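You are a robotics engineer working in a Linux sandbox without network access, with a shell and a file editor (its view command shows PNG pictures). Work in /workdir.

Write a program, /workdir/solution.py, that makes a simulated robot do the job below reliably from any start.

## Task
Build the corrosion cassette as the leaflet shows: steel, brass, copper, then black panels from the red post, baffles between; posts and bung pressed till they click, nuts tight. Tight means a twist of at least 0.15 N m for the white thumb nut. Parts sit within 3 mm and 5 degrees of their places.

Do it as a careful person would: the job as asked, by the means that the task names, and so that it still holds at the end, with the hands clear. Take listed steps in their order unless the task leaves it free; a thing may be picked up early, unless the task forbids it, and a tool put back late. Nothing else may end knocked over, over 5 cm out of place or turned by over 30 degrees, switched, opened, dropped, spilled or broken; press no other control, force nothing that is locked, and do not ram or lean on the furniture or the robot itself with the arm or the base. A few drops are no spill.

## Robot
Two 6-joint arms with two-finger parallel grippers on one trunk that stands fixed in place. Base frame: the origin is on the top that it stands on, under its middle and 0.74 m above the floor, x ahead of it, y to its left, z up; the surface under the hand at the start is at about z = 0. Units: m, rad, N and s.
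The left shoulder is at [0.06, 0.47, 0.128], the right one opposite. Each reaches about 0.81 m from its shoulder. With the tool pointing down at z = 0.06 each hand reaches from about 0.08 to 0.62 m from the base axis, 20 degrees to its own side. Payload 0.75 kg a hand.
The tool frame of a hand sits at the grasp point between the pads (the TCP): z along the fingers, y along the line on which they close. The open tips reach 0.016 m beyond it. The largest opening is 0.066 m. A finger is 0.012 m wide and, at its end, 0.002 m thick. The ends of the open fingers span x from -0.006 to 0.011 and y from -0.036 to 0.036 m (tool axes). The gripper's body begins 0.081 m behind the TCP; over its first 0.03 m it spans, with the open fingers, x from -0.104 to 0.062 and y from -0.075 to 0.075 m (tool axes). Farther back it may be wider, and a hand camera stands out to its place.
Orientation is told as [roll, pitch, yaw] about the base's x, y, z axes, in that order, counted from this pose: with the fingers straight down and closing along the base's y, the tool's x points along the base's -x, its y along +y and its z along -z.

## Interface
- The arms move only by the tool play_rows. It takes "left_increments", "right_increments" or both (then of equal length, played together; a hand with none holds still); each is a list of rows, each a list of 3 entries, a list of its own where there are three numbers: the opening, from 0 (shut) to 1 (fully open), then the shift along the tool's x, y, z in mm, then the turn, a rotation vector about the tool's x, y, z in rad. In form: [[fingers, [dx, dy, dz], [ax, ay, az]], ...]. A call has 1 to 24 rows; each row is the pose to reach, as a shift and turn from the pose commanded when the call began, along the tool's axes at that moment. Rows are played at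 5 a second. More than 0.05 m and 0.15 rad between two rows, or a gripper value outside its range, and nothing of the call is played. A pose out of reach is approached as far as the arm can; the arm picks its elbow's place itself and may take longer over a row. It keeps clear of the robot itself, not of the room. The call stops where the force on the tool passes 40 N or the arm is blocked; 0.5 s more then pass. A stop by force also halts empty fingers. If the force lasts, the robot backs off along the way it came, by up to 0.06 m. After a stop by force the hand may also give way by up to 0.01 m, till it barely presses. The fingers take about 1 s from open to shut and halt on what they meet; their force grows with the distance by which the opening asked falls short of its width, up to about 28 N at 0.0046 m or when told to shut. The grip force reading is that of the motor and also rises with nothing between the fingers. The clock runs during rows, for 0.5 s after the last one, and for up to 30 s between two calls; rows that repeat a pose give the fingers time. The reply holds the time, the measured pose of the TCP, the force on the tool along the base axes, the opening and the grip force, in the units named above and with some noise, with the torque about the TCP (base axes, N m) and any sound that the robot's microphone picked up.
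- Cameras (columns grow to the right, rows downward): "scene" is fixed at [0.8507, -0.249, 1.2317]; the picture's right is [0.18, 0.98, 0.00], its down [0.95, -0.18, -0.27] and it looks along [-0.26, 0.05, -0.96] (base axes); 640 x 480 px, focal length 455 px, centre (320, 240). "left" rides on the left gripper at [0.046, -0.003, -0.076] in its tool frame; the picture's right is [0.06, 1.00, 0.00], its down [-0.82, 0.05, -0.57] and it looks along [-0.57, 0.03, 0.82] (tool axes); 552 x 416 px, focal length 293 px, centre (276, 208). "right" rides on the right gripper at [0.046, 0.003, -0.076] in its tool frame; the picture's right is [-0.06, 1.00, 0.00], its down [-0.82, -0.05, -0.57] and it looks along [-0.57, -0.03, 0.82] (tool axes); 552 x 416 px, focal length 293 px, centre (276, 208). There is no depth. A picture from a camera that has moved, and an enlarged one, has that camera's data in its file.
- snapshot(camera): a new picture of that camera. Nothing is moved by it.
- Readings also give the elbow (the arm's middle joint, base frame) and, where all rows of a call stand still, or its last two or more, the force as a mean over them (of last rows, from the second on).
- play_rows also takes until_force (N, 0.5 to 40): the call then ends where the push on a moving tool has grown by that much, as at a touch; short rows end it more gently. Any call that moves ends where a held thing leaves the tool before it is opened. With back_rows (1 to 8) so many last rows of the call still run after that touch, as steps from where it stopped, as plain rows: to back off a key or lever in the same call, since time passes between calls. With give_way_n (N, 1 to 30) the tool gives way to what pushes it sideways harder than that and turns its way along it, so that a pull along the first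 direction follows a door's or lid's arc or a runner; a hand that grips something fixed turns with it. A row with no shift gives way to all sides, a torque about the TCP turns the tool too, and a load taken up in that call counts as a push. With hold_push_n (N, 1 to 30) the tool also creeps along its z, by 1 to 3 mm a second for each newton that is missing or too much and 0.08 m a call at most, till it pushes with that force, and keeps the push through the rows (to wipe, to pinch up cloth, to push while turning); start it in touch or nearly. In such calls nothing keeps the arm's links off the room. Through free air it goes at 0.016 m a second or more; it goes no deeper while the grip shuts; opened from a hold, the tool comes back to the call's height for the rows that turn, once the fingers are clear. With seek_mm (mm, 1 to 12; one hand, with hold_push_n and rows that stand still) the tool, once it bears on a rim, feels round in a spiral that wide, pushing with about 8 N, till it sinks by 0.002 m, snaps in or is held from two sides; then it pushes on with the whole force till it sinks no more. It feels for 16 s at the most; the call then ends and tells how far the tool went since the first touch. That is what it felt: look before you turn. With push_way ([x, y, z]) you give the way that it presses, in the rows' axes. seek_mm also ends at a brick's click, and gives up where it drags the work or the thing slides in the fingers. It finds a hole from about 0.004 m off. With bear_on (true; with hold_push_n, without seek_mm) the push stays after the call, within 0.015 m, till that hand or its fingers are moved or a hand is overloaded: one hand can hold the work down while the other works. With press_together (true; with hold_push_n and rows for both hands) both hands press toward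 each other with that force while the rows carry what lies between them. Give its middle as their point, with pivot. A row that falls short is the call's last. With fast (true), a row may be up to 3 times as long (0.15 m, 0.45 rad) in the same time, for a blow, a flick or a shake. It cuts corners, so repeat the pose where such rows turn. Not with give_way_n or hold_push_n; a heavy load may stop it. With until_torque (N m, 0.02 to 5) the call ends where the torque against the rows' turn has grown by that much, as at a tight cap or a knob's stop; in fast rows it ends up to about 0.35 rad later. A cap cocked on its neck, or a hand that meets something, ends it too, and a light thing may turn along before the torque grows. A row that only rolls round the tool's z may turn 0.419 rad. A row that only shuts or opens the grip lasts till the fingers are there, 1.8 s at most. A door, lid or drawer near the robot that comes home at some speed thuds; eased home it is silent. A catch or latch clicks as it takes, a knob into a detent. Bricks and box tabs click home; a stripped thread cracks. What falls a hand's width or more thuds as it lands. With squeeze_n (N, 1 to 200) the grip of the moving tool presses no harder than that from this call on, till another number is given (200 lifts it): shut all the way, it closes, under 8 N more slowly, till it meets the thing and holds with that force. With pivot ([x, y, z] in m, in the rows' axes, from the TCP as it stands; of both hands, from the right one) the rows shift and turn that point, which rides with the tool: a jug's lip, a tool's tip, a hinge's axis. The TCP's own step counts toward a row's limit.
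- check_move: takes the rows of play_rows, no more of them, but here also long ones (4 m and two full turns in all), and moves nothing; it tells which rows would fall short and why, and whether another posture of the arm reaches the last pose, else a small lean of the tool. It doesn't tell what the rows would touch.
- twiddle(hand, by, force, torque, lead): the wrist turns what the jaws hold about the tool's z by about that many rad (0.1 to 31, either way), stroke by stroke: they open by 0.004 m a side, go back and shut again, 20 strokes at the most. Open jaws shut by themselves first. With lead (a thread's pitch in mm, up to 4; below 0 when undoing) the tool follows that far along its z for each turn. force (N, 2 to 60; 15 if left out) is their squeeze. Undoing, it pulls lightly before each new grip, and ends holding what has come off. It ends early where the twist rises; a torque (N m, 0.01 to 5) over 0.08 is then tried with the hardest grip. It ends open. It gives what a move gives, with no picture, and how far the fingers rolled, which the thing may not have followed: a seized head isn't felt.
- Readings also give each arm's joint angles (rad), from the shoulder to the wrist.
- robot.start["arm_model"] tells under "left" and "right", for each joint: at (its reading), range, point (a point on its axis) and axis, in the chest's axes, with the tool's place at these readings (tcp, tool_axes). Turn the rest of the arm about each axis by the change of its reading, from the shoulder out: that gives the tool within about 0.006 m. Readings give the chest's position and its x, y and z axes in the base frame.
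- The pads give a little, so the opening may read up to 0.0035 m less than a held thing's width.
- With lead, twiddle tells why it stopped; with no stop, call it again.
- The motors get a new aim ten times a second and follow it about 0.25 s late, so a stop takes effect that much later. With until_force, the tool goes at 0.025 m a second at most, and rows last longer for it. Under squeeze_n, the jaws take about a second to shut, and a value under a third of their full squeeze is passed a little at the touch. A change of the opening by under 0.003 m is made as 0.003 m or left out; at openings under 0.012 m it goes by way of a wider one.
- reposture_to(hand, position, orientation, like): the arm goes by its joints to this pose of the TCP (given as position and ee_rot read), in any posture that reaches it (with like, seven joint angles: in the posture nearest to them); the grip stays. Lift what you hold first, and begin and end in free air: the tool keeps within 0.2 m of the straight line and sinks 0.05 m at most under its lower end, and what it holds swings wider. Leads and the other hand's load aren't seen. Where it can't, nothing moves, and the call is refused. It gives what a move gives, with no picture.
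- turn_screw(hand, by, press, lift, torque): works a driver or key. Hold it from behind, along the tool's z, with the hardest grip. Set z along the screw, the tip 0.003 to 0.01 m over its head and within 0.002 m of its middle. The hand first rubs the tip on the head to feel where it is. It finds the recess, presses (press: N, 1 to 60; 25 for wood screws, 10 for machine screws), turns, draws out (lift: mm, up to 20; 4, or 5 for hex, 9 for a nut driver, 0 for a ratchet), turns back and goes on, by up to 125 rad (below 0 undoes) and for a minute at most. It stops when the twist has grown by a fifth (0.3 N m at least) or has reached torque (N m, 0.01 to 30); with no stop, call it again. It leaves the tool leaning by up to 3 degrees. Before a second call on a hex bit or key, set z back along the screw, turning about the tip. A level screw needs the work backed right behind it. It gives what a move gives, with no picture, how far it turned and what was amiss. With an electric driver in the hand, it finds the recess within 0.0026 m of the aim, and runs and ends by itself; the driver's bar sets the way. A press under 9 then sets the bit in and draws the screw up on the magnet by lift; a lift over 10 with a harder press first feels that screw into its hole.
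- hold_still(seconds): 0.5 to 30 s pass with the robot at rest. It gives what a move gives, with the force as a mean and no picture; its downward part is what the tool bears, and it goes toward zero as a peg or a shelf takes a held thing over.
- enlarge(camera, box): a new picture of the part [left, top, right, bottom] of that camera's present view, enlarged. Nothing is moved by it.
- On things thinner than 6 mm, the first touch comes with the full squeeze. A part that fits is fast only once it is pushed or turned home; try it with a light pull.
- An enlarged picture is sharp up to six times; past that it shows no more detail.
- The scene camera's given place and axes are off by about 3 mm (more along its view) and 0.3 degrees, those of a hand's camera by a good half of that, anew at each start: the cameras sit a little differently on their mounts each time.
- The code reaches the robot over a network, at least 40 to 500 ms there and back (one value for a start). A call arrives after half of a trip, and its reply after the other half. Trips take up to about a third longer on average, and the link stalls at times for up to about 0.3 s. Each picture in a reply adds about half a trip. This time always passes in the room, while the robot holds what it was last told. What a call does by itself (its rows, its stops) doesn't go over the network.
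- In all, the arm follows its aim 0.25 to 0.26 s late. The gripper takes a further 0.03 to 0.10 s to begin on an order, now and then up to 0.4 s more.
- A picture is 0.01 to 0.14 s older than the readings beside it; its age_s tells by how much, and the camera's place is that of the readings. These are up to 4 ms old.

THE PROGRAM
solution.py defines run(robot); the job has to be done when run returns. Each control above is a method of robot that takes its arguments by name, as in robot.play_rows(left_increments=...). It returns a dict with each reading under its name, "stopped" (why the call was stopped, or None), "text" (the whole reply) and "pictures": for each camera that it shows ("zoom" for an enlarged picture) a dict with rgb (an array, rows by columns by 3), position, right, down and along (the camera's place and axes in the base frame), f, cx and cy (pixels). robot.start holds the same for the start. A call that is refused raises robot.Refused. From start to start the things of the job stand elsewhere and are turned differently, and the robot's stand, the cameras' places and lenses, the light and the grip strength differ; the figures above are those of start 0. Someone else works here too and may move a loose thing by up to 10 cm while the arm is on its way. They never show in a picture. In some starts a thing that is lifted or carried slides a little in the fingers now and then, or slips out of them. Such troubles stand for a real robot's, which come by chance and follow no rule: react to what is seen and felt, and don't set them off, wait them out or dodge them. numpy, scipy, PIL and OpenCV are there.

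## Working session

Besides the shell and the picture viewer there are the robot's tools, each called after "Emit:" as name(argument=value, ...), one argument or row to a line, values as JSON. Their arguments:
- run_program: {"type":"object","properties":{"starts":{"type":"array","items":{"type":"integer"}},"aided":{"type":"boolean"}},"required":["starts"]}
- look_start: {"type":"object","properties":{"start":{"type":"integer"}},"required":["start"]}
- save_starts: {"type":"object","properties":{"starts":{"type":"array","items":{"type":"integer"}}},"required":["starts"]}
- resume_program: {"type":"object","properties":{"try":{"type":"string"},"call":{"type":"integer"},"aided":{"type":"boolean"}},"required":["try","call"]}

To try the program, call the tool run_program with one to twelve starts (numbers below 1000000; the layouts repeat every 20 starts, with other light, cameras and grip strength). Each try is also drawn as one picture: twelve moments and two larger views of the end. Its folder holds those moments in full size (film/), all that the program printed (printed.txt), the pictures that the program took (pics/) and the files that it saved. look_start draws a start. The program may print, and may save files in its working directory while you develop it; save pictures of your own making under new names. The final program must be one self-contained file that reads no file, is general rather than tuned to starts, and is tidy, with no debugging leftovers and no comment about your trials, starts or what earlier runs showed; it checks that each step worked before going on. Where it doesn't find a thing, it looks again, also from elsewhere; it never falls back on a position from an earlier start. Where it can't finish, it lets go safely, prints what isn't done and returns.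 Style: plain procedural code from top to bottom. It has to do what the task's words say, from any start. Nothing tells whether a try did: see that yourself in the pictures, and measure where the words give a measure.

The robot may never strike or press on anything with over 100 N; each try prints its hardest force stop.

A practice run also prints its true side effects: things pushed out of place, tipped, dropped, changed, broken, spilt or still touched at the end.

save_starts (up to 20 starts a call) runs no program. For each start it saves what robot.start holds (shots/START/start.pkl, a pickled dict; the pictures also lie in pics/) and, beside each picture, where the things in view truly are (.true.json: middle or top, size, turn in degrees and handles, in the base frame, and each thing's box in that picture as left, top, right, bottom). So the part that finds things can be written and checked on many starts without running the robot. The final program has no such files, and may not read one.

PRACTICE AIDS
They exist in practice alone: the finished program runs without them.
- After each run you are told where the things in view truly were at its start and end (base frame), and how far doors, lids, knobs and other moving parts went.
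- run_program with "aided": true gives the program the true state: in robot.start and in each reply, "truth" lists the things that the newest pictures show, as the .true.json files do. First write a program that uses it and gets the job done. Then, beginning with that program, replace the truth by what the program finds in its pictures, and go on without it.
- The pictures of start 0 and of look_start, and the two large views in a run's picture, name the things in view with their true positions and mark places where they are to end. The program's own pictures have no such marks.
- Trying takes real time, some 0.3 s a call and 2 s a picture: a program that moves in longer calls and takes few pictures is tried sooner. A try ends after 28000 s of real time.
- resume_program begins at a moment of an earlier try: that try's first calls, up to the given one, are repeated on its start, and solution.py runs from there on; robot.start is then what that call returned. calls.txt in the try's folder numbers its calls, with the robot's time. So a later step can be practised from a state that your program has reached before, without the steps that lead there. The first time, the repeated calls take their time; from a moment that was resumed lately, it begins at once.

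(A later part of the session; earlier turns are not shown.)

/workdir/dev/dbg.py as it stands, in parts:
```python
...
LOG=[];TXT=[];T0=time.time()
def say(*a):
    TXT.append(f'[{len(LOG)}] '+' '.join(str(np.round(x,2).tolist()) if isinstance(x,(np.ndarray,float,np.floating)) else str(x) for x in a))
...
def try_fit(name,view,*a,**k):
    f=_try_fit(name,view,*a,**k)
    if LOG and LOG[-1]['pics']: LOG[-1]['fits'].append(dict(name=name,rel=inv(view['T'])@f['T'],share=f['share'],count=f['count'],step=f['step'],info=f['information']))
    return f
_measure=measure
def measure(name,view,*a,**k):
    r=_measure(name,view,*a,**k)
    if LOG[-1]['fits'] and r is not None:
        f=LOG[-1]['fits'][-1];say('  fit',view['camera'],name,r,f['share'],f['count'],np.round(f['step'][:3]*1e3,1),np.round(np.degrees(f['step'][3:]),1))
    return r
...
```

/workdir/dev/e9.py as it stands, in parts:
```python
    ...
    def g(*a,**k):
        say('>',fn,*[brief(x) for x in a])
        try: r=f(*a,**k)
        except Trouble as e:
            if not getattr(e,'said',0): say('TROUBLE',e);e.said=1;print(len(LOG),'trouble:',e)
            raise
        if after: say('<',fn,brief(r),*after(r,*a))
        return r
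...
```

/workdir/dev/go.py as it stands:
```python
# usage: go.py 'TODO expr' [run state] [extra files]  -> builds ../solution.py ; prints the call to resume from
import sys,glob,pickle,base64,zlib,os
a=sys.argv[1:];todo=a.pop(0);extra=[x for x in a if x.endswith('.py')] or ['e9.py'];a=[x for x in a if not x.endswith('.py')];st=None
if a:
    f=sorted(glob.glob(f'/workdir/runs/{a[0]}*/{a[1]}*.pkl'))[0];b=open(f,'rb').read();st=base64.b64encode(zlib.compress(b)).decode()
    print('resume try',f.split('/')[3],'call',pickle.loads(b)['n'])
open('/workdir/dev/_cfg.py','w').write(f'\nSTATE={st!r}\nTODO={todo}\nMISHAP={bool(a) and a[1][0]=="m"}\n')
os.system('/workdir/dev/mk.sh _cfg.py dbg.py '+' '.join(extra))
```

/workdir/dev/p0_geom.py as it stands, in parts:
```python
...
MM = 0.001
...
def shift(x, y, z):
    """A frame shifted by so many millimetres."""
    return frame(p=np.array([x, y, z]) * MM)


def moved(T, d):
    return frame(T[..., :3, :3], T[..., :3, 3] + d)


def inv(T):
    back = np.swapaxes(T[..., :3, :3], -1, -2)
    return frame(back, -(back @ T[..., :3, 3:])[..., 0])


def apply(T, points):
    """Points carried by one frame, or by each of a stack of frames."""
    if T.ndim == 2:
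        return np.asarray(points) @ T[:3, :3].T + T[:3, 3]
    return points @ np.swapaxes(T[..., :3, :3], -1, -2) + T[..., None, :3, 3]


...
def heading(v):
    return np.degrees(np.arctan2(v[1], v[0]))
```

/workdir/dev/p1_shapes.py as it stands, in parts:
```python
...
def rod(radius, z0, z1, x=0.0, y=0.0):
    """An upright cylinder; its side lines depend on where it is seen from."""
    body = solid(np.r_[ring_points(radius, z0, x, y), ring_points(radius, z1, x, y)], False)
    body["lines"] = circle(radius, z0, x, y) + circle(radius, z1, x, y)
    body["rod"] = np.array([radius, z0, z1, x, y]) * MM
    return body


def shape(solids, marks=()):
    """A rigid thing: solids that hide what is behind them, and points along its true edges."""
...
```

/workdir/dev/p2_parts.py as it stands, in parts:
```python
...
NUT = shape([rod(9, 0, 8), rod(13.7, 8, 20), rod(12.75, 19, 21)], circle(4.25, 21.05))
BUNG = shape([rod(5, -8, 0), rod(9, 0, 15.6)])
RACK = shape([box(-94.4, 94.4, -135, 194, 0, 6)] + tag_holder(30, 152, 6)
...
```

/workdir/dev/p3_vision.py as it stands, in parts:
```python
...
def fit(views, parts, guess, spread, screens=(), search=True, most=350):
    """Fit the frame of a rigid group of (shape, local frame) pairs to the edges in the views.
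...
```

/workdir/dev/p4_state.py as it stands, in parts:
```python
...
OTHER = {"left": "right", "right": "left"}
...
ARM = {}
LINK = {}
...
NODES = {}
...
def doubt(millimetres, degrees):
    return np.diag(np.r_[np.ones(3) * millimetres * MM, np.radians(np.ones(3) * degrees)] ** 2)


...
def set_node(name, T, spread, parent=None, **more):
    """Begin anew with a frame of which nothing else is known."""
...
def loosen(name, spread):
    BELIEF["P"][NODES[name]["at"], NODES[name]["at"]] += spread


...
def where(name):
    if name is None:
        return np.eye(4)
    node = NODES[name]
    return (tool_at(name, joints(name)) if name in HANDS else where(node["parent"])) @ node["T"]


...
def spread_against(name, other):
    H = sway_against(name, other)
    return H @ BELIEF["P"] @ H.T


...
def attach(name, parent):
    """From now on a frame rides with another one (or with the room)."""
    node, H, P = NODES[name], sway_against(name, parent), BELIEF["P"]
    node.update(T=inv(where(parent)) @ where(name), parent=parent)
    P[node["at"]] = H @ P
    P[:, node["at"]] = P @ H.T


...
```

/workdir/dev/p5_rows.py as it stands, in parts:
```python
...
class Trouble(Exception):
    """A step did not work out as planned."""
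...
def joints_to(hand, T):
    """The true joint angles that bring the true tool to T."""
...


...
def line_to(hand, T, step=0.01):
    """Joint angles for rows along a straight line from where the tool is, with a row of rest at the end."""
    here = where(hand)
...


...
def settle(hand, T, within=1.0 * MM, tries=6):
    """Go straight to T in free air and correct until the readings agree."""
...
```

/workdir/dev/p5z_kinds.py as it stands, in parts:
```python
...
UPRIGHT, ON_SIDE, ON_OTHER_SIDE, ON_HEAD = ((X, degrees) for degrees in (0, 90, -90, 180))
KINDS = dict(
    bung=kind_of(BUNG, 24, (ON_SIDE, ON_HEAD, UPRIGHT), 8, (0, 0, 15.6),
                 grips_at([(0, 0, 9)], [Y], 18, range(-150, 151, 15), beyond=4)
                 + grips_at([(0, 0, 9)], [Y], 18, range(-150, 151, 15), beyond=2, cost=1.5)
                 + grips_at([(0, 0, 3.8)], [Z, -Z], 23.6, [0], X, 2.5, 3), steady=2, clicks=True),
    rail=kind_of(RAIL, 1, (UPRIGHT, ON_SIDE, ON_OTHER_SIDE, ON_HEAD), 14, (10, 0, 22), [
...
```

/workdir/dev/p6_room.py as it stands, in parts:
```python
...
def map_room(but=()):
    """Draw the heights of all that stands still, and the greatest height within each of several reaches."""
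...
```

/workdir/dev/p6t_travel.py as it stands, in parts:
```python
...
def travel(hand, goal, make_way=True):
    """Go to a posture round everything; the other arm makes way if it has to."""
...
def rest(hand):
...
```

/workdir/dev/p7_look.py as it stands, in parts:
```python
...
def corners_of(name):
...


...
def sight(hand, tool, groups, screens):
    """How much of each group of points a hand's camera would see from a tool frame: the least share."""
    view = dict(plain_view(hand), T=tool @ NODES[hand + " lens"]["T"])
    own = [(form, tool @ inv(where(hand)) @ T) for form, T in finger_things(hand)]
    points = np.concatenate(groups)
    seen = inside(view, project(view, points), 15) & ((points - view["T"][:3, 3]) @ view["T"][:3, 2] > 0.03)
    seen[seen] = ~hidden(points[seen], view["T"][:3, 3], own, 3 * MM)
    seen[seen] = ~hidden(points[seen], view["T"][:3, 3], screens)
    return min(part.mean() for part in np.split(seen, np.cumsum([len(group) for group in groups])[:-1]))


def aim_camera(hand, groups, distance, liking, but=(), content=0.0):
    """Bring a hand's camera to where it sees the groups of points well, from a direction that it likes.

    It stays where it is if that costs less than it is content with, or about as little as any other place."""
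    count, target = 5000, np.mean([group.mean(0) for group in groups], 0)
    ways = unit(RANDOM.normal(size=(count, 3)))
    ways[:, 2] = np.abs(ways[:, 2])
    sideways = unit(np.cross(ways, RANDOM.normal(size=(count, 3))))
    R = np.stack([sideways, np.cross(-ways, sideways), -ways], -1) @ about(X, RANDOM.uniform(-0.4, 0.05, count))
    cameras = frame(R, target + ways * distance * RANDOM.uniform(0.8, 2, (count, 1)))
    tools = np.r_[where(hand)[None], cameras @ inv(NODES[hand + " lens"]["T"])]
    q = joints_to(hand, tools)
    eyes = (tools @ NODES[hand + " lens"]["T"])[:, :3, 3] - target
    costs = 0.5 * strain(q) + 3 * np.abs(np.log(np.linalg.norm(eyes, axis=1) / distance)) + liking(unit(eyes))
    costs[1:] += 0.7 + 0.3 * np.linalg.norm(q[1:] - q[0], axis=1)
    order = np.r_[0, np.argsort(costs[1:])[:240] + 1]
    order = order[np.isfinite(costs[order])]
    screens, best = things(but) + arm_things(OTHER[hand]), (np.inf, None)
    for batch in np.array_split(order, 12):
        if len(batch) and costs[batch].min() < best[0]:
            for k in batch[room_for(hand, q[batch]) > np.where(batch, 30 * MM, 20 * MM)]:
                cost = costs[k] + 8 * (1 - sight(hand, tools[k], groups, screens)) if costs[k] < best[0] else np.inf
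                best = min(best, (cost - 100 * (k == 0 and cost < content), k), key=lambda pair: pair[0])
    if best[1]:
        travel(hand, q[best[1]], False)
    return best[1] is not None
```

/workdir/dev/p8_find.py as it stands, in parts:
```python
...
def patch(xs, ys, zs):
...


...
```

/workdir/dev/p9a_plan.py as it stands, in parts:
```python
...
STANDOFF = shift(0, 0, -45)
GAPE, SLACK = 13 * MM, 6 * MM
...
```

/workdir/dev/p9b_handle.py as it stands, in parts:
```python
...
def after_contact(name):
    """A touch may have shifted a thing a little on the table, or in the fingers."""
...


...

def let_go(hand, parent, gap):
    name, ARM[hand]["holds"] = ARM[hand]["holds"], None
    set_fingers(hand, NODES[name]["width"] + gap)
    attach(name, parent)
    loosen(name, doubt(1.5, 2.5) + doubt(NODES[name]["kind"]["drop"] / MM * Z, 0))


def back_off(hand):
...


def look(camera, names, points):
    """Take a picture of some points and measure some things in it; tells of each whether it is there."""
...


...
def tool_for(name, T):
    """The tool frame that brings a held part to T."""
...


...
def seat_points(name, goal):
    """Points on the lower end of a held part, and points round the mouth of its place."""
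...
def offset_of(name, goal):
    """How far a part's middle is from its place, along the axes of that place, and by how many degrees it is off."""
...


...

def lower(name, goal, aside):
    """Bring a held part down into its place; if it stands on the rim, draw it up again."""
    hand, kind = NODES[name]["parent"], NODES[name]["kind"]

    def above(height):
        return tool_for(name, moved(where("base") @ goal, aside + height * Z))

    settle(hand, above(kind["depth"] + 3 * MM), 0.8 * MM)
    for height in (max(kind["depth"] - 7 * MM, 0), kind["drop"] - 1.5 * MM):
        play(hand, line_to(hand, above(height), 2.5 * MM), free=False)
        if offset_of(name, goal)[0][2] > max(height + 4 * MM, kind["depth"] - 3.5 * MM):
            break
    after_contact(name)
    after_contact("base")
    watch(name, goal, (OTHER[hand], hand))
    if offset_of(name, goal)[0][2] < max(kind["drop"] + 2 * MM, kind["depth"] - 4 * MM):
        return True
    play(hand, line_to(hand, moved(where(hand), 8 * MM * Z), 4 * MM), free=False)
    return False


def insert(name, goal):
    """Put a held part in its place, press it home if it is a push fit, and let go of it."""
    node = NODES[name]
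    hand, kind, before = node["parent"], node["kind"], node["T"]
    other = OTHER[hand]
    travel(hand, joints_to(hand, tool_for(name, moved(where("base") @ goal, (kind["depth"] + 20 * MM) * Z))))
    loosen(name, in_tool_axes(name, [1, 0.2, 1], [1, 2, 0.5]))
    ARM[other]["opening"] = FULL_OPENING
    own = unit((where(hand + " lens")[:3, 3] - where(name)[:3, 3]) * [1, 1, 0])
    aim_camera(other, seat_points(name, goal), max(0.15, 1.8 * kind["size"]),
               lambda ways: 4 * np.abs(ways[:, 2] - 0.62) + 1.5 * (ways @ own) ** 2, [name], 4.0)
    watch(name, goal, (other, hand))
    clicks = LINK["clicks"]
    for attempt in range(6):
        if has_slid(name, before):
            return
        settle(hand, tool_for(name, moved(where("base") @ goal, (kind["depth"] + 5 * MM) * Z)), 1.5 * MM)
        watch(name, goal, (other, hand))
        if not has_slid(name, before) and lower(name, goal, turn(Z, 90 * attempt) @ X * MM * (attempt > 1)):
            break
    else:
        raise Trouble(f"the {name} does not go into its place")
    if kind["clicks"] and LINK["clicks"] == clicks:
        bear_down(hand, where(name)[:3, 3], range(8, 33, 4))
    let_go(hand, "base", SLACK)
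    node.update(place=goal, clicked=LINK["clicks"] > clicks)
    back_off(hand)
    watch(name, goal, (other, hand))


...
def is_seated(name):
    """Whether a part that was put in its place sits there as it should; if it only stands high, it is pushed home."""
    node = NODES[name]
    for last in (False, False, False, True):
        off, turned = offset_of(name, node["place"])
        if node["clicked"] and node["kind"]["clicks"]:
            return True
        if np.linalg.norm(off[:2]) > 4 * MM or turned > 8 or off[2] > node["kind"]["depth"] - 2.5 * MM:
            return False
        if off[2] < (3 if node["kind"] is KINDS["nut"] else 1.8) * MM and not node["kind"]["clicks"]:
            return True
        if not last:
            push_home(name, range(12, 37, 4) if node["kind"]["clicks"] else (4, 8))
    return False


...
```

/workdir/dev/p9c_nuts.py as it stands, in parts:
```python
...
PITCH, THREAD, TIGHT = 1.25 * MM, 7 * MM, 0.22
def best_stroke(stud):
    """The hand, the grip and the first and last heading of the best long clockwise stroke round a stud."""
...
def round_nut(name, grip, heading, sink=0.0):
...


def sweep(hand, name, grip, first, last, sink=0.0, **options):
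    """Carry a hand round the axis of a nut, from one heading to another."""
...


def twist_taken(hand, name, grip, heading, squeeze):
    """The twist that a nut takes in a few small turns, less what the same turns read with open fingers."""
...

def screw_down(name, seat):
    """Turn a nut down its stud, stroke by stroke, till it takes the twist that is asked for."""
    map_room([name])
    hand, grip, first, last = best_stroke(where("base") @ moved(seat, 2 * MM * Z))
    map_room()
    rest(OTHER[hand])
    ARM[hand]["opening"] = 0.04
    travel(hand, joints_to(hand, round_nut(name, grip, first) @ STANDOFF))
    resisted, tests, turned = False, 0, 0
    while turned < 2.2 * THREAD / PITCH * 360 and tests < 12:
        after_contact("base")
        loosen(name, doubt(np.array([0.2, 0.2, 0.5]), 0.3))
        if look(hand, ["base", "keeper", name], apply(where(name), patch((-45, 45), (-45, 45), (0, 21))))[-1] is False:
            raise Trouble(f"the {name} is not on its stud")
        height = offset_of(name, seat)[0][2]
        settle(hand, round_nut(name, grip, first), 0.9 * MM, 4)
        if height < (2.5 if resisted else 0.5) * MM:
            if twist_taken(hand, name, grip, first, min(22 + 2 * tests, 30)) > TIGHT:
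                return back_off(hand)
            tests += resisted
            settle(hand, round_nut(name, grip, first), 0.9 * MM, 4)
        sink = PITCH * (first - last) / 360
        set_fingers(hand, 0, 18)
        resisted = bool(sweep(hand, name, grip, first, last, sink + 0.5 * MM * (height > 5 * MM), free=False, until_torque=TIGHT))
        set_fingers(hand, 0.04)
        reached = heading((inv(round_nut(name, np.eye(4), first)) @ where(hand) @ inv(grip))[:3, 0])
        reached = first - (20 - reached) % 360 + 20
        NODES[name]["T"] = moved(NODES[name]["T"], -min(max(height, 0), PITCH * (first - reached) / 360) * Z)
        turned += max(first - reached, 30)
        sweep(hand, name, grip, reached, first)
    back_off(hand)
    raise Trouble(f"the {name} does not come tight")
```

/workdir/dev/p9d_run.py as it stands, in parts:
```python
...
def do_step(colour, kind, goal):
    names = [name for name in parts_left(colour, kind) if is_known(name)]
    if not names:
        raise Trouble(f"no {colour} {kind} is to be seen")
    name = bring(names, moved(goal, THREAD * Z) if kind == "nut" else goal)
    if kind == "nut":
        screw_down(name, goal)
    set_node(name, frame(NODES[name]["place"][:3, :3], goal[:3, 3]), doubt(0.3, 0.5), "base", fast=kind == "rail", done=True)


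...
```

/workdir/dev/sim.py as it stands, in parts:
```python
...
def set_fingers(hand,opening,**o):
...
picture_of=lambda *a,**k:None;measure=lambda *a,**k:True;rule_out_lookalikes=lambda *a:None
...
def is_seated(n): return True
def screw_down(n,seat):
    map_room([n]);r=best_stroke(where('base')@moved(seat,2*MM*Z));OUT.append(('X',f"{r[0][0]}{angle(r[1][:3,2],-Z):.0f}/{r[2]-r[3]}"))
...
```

```bash
cd /workdir/dev; python3 - <<'E'
def sub(f,*pairs):
    s=open(f).read()
    for a,b in zip(pairs[::2],pairs[1::2]):
        assert s.count(a)==1,(f,a,s.count(a));s=s.replace(a,b)
    open(f,'w').write(s)
open('ed.py','w').write('''def sub(f,*pairs):
    s=open(f).read()
    for a,b in zip(pairs[::2],pairs[1::2]):
        assert s.count(a)==1,(f,a,s.count(a));s=s.replace(a,b)
    open(f,'w').write(s)
def func(f,name,new):
    s=open(f).read();a=s.index('def '+name+'(');b=s.find('\\n\\n\\n',a);b=len(s.rstrip()) if b<0 else b
    open(f,'w').write(s[:a]+new.strip('\\n')+s[b:])
''')
exec(open('ed.py').read())
sub('p2_parts.py','BUNG = shape([rod(5, -8, 0), rod(9, 0, 15.6)])','BUNG = shape([rod(4, -9, -7), rod(5, -8, 0), rod(9, 0, 15), rod(8, 14, 16)])')
sub('p5z_kinds.py','(ON_SIDE, ON_HEAD, UPRIGHT), 8, (0, 0, 15.6)','(ON_SIDE, ON_HEAD, UPRIGHT), 9, (0, 0, 16)','[(0, 0, 3.8)], [Z, -Z], 23.6','[(0, 0, 3.5)], [Z, -Z], 25')
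sub('p7_look.py','''    return min(part.mean() for part in np.split(seen, np.cumsum([len(group) for group in groups])[:-1]))''',
'''    shares = [part.mean() for part in np.split(seen, np.cumsum([len(group) for group in groups])[:-1])]
    return (np.min(shares) + np.mean(shares)) / 2''','would see from a tool frame: the least share.','would see from a tool frame; the worst seen counts most.',
'np.argsort(costs[1:])[:240] + 1]','np.argsort(costs[1:])[:900] + 1]','np.array_split(order, 12)','np.array_split(order, 45)')
func('p9b_handle.py','let_go','''
def let_go(hand, parent, gap):
    name, ARM[hand]["holds"] = ARM[hand]["holds"], None
    set_fingers(hand, NODES[name]["width"] + gap)
    attach(name, parent)
    loosen(name, doubt(1.5, 2.5))
''')
func('p9b_handle.py','watch','''
def watch(name, goal, hands):
    """See from the hands how a part stands against its place, and from above too if they leave a doubt."""
    points = np.r_[corners_of(name), seat_points(name, goal)[1], apply(where("base") @ goal, patch((-35, 35), (-35, 35), [0]))]
    names = ["base"] + ["keeper"] * (NODES[name]["kind"] is KINDS["nut"]) + [name]
    seen = [look(hand, names, points) for hand in hands]
    if np.trace(spread_against(name, "base")[:3, :3]) > (0.8 * MM) ** 2 or not all(np.any(np.equal(seen, True), 0)):
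        seen.append(look("scene", names, points))
    if not any(any(verdicts[:-1]) for verdicts in seen):
        raise Trouble("the base is not where it should be")
    if not any(verdicts[-1] for verdicts in seen):
        raise Trouble(f"the {name} is not where it should be")
''')
func('p9b_handle.py','lower','''
def lower(name, goal, aside):
    """Bring a held part down into its place, and press it if it is a push fit. If it stands on the rim, draw it up again."""
    node = NODES[name]
    hand, kind, clicks = node["parent"], node["kind"], LINK["clicks"]

    def above(height):
        return tool_for(name, moved(where("base") @ goal, aside + height * Z))

    def offset():
        after_contact(name)
        after_contact("base")
        watch(name, goal, (OTHER[hand], hand))
        return offset_of(name, goal)[0]

    settle(hand, above(kind["depth"] + 3 * MM), 0.8 * MM)
    for height in (max(kind["depth"] - 6 * MM, 0), kind["drop"] - 1.5 * MM):
        play(hand, line_to(hand, above(height), 2.5 * MM), free=False)
        if offset_of(name, goal)[0][2] > max(height + 2.5 * MM, kind["depth"] - 4 * MM):
            break
    off = offset()
    if kind["clicks"] and LINK["clicks"] == clicks and (np.linalg.norm(off[:2]) < 2 * MM or off[2] < kind["depth"] - 2 * MM):
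        bear_down(hand, where(name)[:3, 3], range(8, 33, 4))
        off = off if LINK["clicks"] > clicks else offset()
    node["clicked"] = LINK["clicks"] > clicks
    if node["clicked"] or off[2] < max(kind["drop"] + 2 * MM, kind["depth"] - (2.5 if kind["clicks"] else 4) * MM):
        return True
    play(hand, line_to(hand, moved(where(hand), 8 * MM * Z), 4 * MM), free=False)
    return False
''')
sub('p9b_handle.py','''    aim_camera(other, seat_points(name, goal), max''','''    aim_camera(other, [*seat_points(name, goal), apply(where(name), kind["hull"][-40:])], max''',
'''    watch(name, goal, (other, hand))
    clicks = LINK["clicks"]
''','''    watch(name, goal, (other, hand))
''','''    if kind["clicks"] and LINK["clicks"] == clicks:
        bear_down(hand, where(name)[:3, 3], range(8, 33, 4))
    let_go(hand, "base", SLACK)
    node.update(place=goal, clicked=LINK["clicks"] > clicks)
''','''    fall = offset_of(name, goal)[0][2] * (node["clicked"] or not kind["clicks"])
    let_go(hand, "base", SLACK)
    node.update(T=moved(node["T"], -fall * Z), place=goal)
    loosen(name, doubt(fall / MM * Z, 0))
''','''"""Put a held part in its place, press it home if it is a push fit, and let go of it."""''','''"""Put a held part in its place and let go of it."""''',
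'''        if off[2] < (3 if node["kind"] is KINDS["nut"] else 1.8) * MM and not node["kind"]["clicks"]:''','''        if off[2] < (3 if node["kind"] is KINDS["nut"] else 1.8) * MM and (last or not node["kind"]["clicks"]):''')
sub('p9d_run.py','fast=kind == "rail"','fast=kind in ("rail", "post")')
func('p9c_nuts.py','screw_down','''
def screw_down(name, seat):
    """Turn a nut down its stud, stroke by stroke, till it takes the twist that is asked for."""
    set_node(name, moved(seat, offset_of(name, seat)[0][2] * Z), doubt([0.3, 0.3, 1.5], 0.5), "base")
    map_room([name])
    hand, grip, first, last = best_stroke(where("base") @ moved(seat, 2 * MM * Z))
    map_room()
    rest(OTHER[hand])
    ARM[hand]["opening"] = 0.04
    travel(hand, joints_to(hand, round_nut(name, grip, first) @ STANDOFF))
    resisted, tests, turned = False, 0, 0
    while turned < 2.2 * THREAD / PITCH * 360 and tests < 10:
        after_contact("base")
        loosen(name, doubt([0.05, 0.05, 0.4], 0.1))
        if look(hand, ["base", "keeper", name], apply(where(name), patch((-45, 45), (-45, 45), (0, 21))))[-1] is False:
            raise Trouble(f"the {name} is not on its stud")
        height = offset_of(name, seat)[0][2]
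        start, end = (last, first) if resisted and height > 4 * MM else (first, last)
        if start == first and (resisted or height < -1 * MM):
            if twist_taken(hand, name, grip, first, min(24 + 2 * tests, 30)) > TIGHT:
                return back_off(hand)
            tests += resisted
        if start == last:
            sweep(hand, name, grip, first, last)
        settle(hand, round_nut(name, grip, start), 0.9 * MM, 4)
        set_fingers(hand, 0, 24)
        sink = PITCH * (start - end) / 360 + 0.5 * MM * (height > 5 * MM)
        stopped = sweep(hand, name, grip, start, end, sink, free=False, until_torque=TIGHT * (1 if start == first else 2))
        resisted = bool(stopped) and start == first
        set_fingers(hand, 0.04)
        reached = first + 20 - (20 - heading((inv(round_nut(name, np.eye(4), first)) @ where(hand) @ inv(grip))[:3, 0])) % 360
        NODES[name]["T"] = moved(NODES[name]["T"], -min(max(height, 0), PITCH * (start - reached) / 360) * Z)
        turned += max(start - reached, 30)
        sweep(hand, name, grip, reached, first)
    back_off(hand)
    raise Trouble(f"the {name} does not come tight")
''')
sub('p9c_nuts.py','''till it takes the twist that is asked for."""
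    set_node''','''till it takes the twist that is asked for.

    If it binds while it still stands high, it is cocked, and a stroke back frees it."""
    set_node''')
sub('dbg.py','''    r=_measure(name,view,*a,**k)
    if LOG[-1]['fits'] and r is not None:
        f=LOG[-1]['fits'][-1];say(''','''    TAKEN.clear();n0=len(LOG[-1]['fits']);r=_measure(name,view,*a,**k)
    if LOG[-1]['fits'] and r is not None:
        f=TAKEN[0] if TAKEN else LOG[-1]['fits'][n0]
        if TAKEN and f['share']!=LOG[-1]['fits'][n0]['share']: say('  STRAY from',LOG[-1]['fits'][n0]['share'])
        LOG[-1]['fits'][n0:]=[g for g in LOG[-1]['fits'][n0:] if g['share']==f['share']][:1]
        say(''','''_measure=measure''','''_measure=measure;TAKEN=[];_believe=believe
def believe(found,*a):
    TAKEN.append(found);_believe(found,*a)''')
E
cat > x5.py <<'E'
_play=play;PRESS=[None]
_bd=bear_down
def bear_down(hand,point,forces):
    PRESS[0]=hand
    try: _bd(hand,point,forces)
    finally: PRESS[0]=None
def play(hand,path,*a,**k):
    r=_play(hand,path,*a,**k)
    if PRESS[0]:
        R=LINK['reply'];z=(inv(where('base'))@where(hand)@shift(3,0,16))[:3,3]*1e3-[-80,-48,18]
        v=picture_of(OTHER[hand] if ARM[hand]['holds'] else 'scene',apply(where('base'),patch((-95,-65),(-63,-33),(18,45))),.005)
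        f=try_fit('bung',v,doubt(1,1));say('   press',np.array(R[hand+'_wrist_force']),'tip',np.round(z,1),'seen',np.round((inv(where('base'))@f['T'])[:3,3]*1e3-[-80,-48,18],1),round(f['share'],2))
    return r
E
python3 go.py "[0]" e9.py x5.py; python3 sim.py 2,9 | cut -c1-600
```

```text
L2 bun[14]R30>0R45>45 rai[7]L30R49>45 rai[7]L45>45b.6 pan[0]R0>0 pan[2]R0>0 pan[2]R0>0 pan[2]R0>0 pan[2]R0>0 pan[3]R15>15 pan[3]R15>15 pan[2]R30>30 pan[4]R30>30 pan[5]R30>30 pan[12]R15L59R42>45 pos[6]L60R58>30 pos[0]L30>30 kee[7]L30R69>45 nut[6]L30>30R30>30!r0/180! nut[1]L45>45!l30/90! tag[3]R30>30  53 s
L9 bun[13]L0>45R45>45 rai[10]L15R35>45 rai[3]L45>45 pan[0]R15>15 pan[2]R30>30 pan[2]R30>30 pan[3]R30>30 pan[3]R30>30 pan[4]R30>30 pan[4]R45>45 pan[7]R30L49>45 pan[7]R15L47>60 pan[7]R30L47>45 pan[7]R30L22>45 pos[6]L60R28>30 pos[0]L15>15 kee[5]L45>45 nut[5]L15>15R15>15!r15/150! nut[1]L15>15!l30/120! tag[8]R45L36>30  42 s
```

```bash
cd /workdir; ls; ls dev; wc -l dev/p*.py; cat dev/x5.py
```

```text
dev
pics
runs
shots
solution.py
start0
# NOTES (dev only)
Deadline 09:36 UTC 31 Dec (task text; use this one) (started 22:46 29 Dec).
_cfg.py
cal.pkl
dbg.py
e1.py
e2.py
e3.py
e4.py
e5.py
e6.py
e7.py
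e8.py
e9.py
ed.py
go.py
lay.py
lib0.py
mk.sh
old_p3.txt
old_p9b.txt
p0_geom.py
p1_shapes.py
p2_parts.py
p3_vision.py
p4_state.py
p5_rows.py
p5z_kinds.py
p6_room.py
p6t_travel.py
p7_look.py
p8_find.py
p9a_plan.py
p9b_handle.py
p9c_nuts.py
p9d_run.py
s1.txt
s2.txt
sim.py
t1.py
t10.py
t11.py
t12.py
t13.py
t14.py
t15.py
t16.py
t17.py
t18.py
t19.py
t2.py
t20.py
t21.py
t22.py
t23.py
t3.py
t4.py
t5.py
t6.py
t7.py
t8.py
t9.py
u.py
util.py
v.py
x1.py
x2.py
x3.py
x4.py
x5.py
    88 dev/p0_geom.py
    91 dev/p1_shapes.py
    62 dev/p2_parts.py
   186 dev/p3_vision.py
   206 dev/p4_state.py
   158 dev/p5_rows.py
    61 dev/p5z_kinds.py
   105 dev/p6_room.py
    65 dev/p6t_travel.py
   138 dev/p7_look.py
   326 dev/p8_find.py
   142 dev/p9a_plan.py
   340 dev/p9b_handle.py
    88 dev/p9c_nuts.py
    98 dev/p9d_run.py
  2154 total
_play=play;PRESS=[None]
_bd=bear_down
def bear_down(hand,point,forces):
    PRESS[0]=hand
    try: _bd(hand,point,forces)
    finally: PRESS[0]=None
def play(hand,path,*a,**k):
    r=_play(hand,path,*a,**k)
    if PRESS[0]:
        R=LINK['reply'];z=(inv(where('base'))@where(hand)@shift(3,0,16))[:3,3]*1e3-[-80,-48,18]
        v=picture_of(OTHER[hand] if ARM[hand]['holds'] else 'scene',apply(where('base'),patch((-95,-65),(-63,-33),(18,45))),.005)
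        f=try_fit('bung',v,doubt(1,1));say('   press',np.array(R[hand+'_wrist_force']),'tip',np.round(z,1),'seen',np.round((inv(where('base'))@f['T'])[:3,3]*1e3-[-80,-48,18],1),round(f['share'],2))
    return r
```

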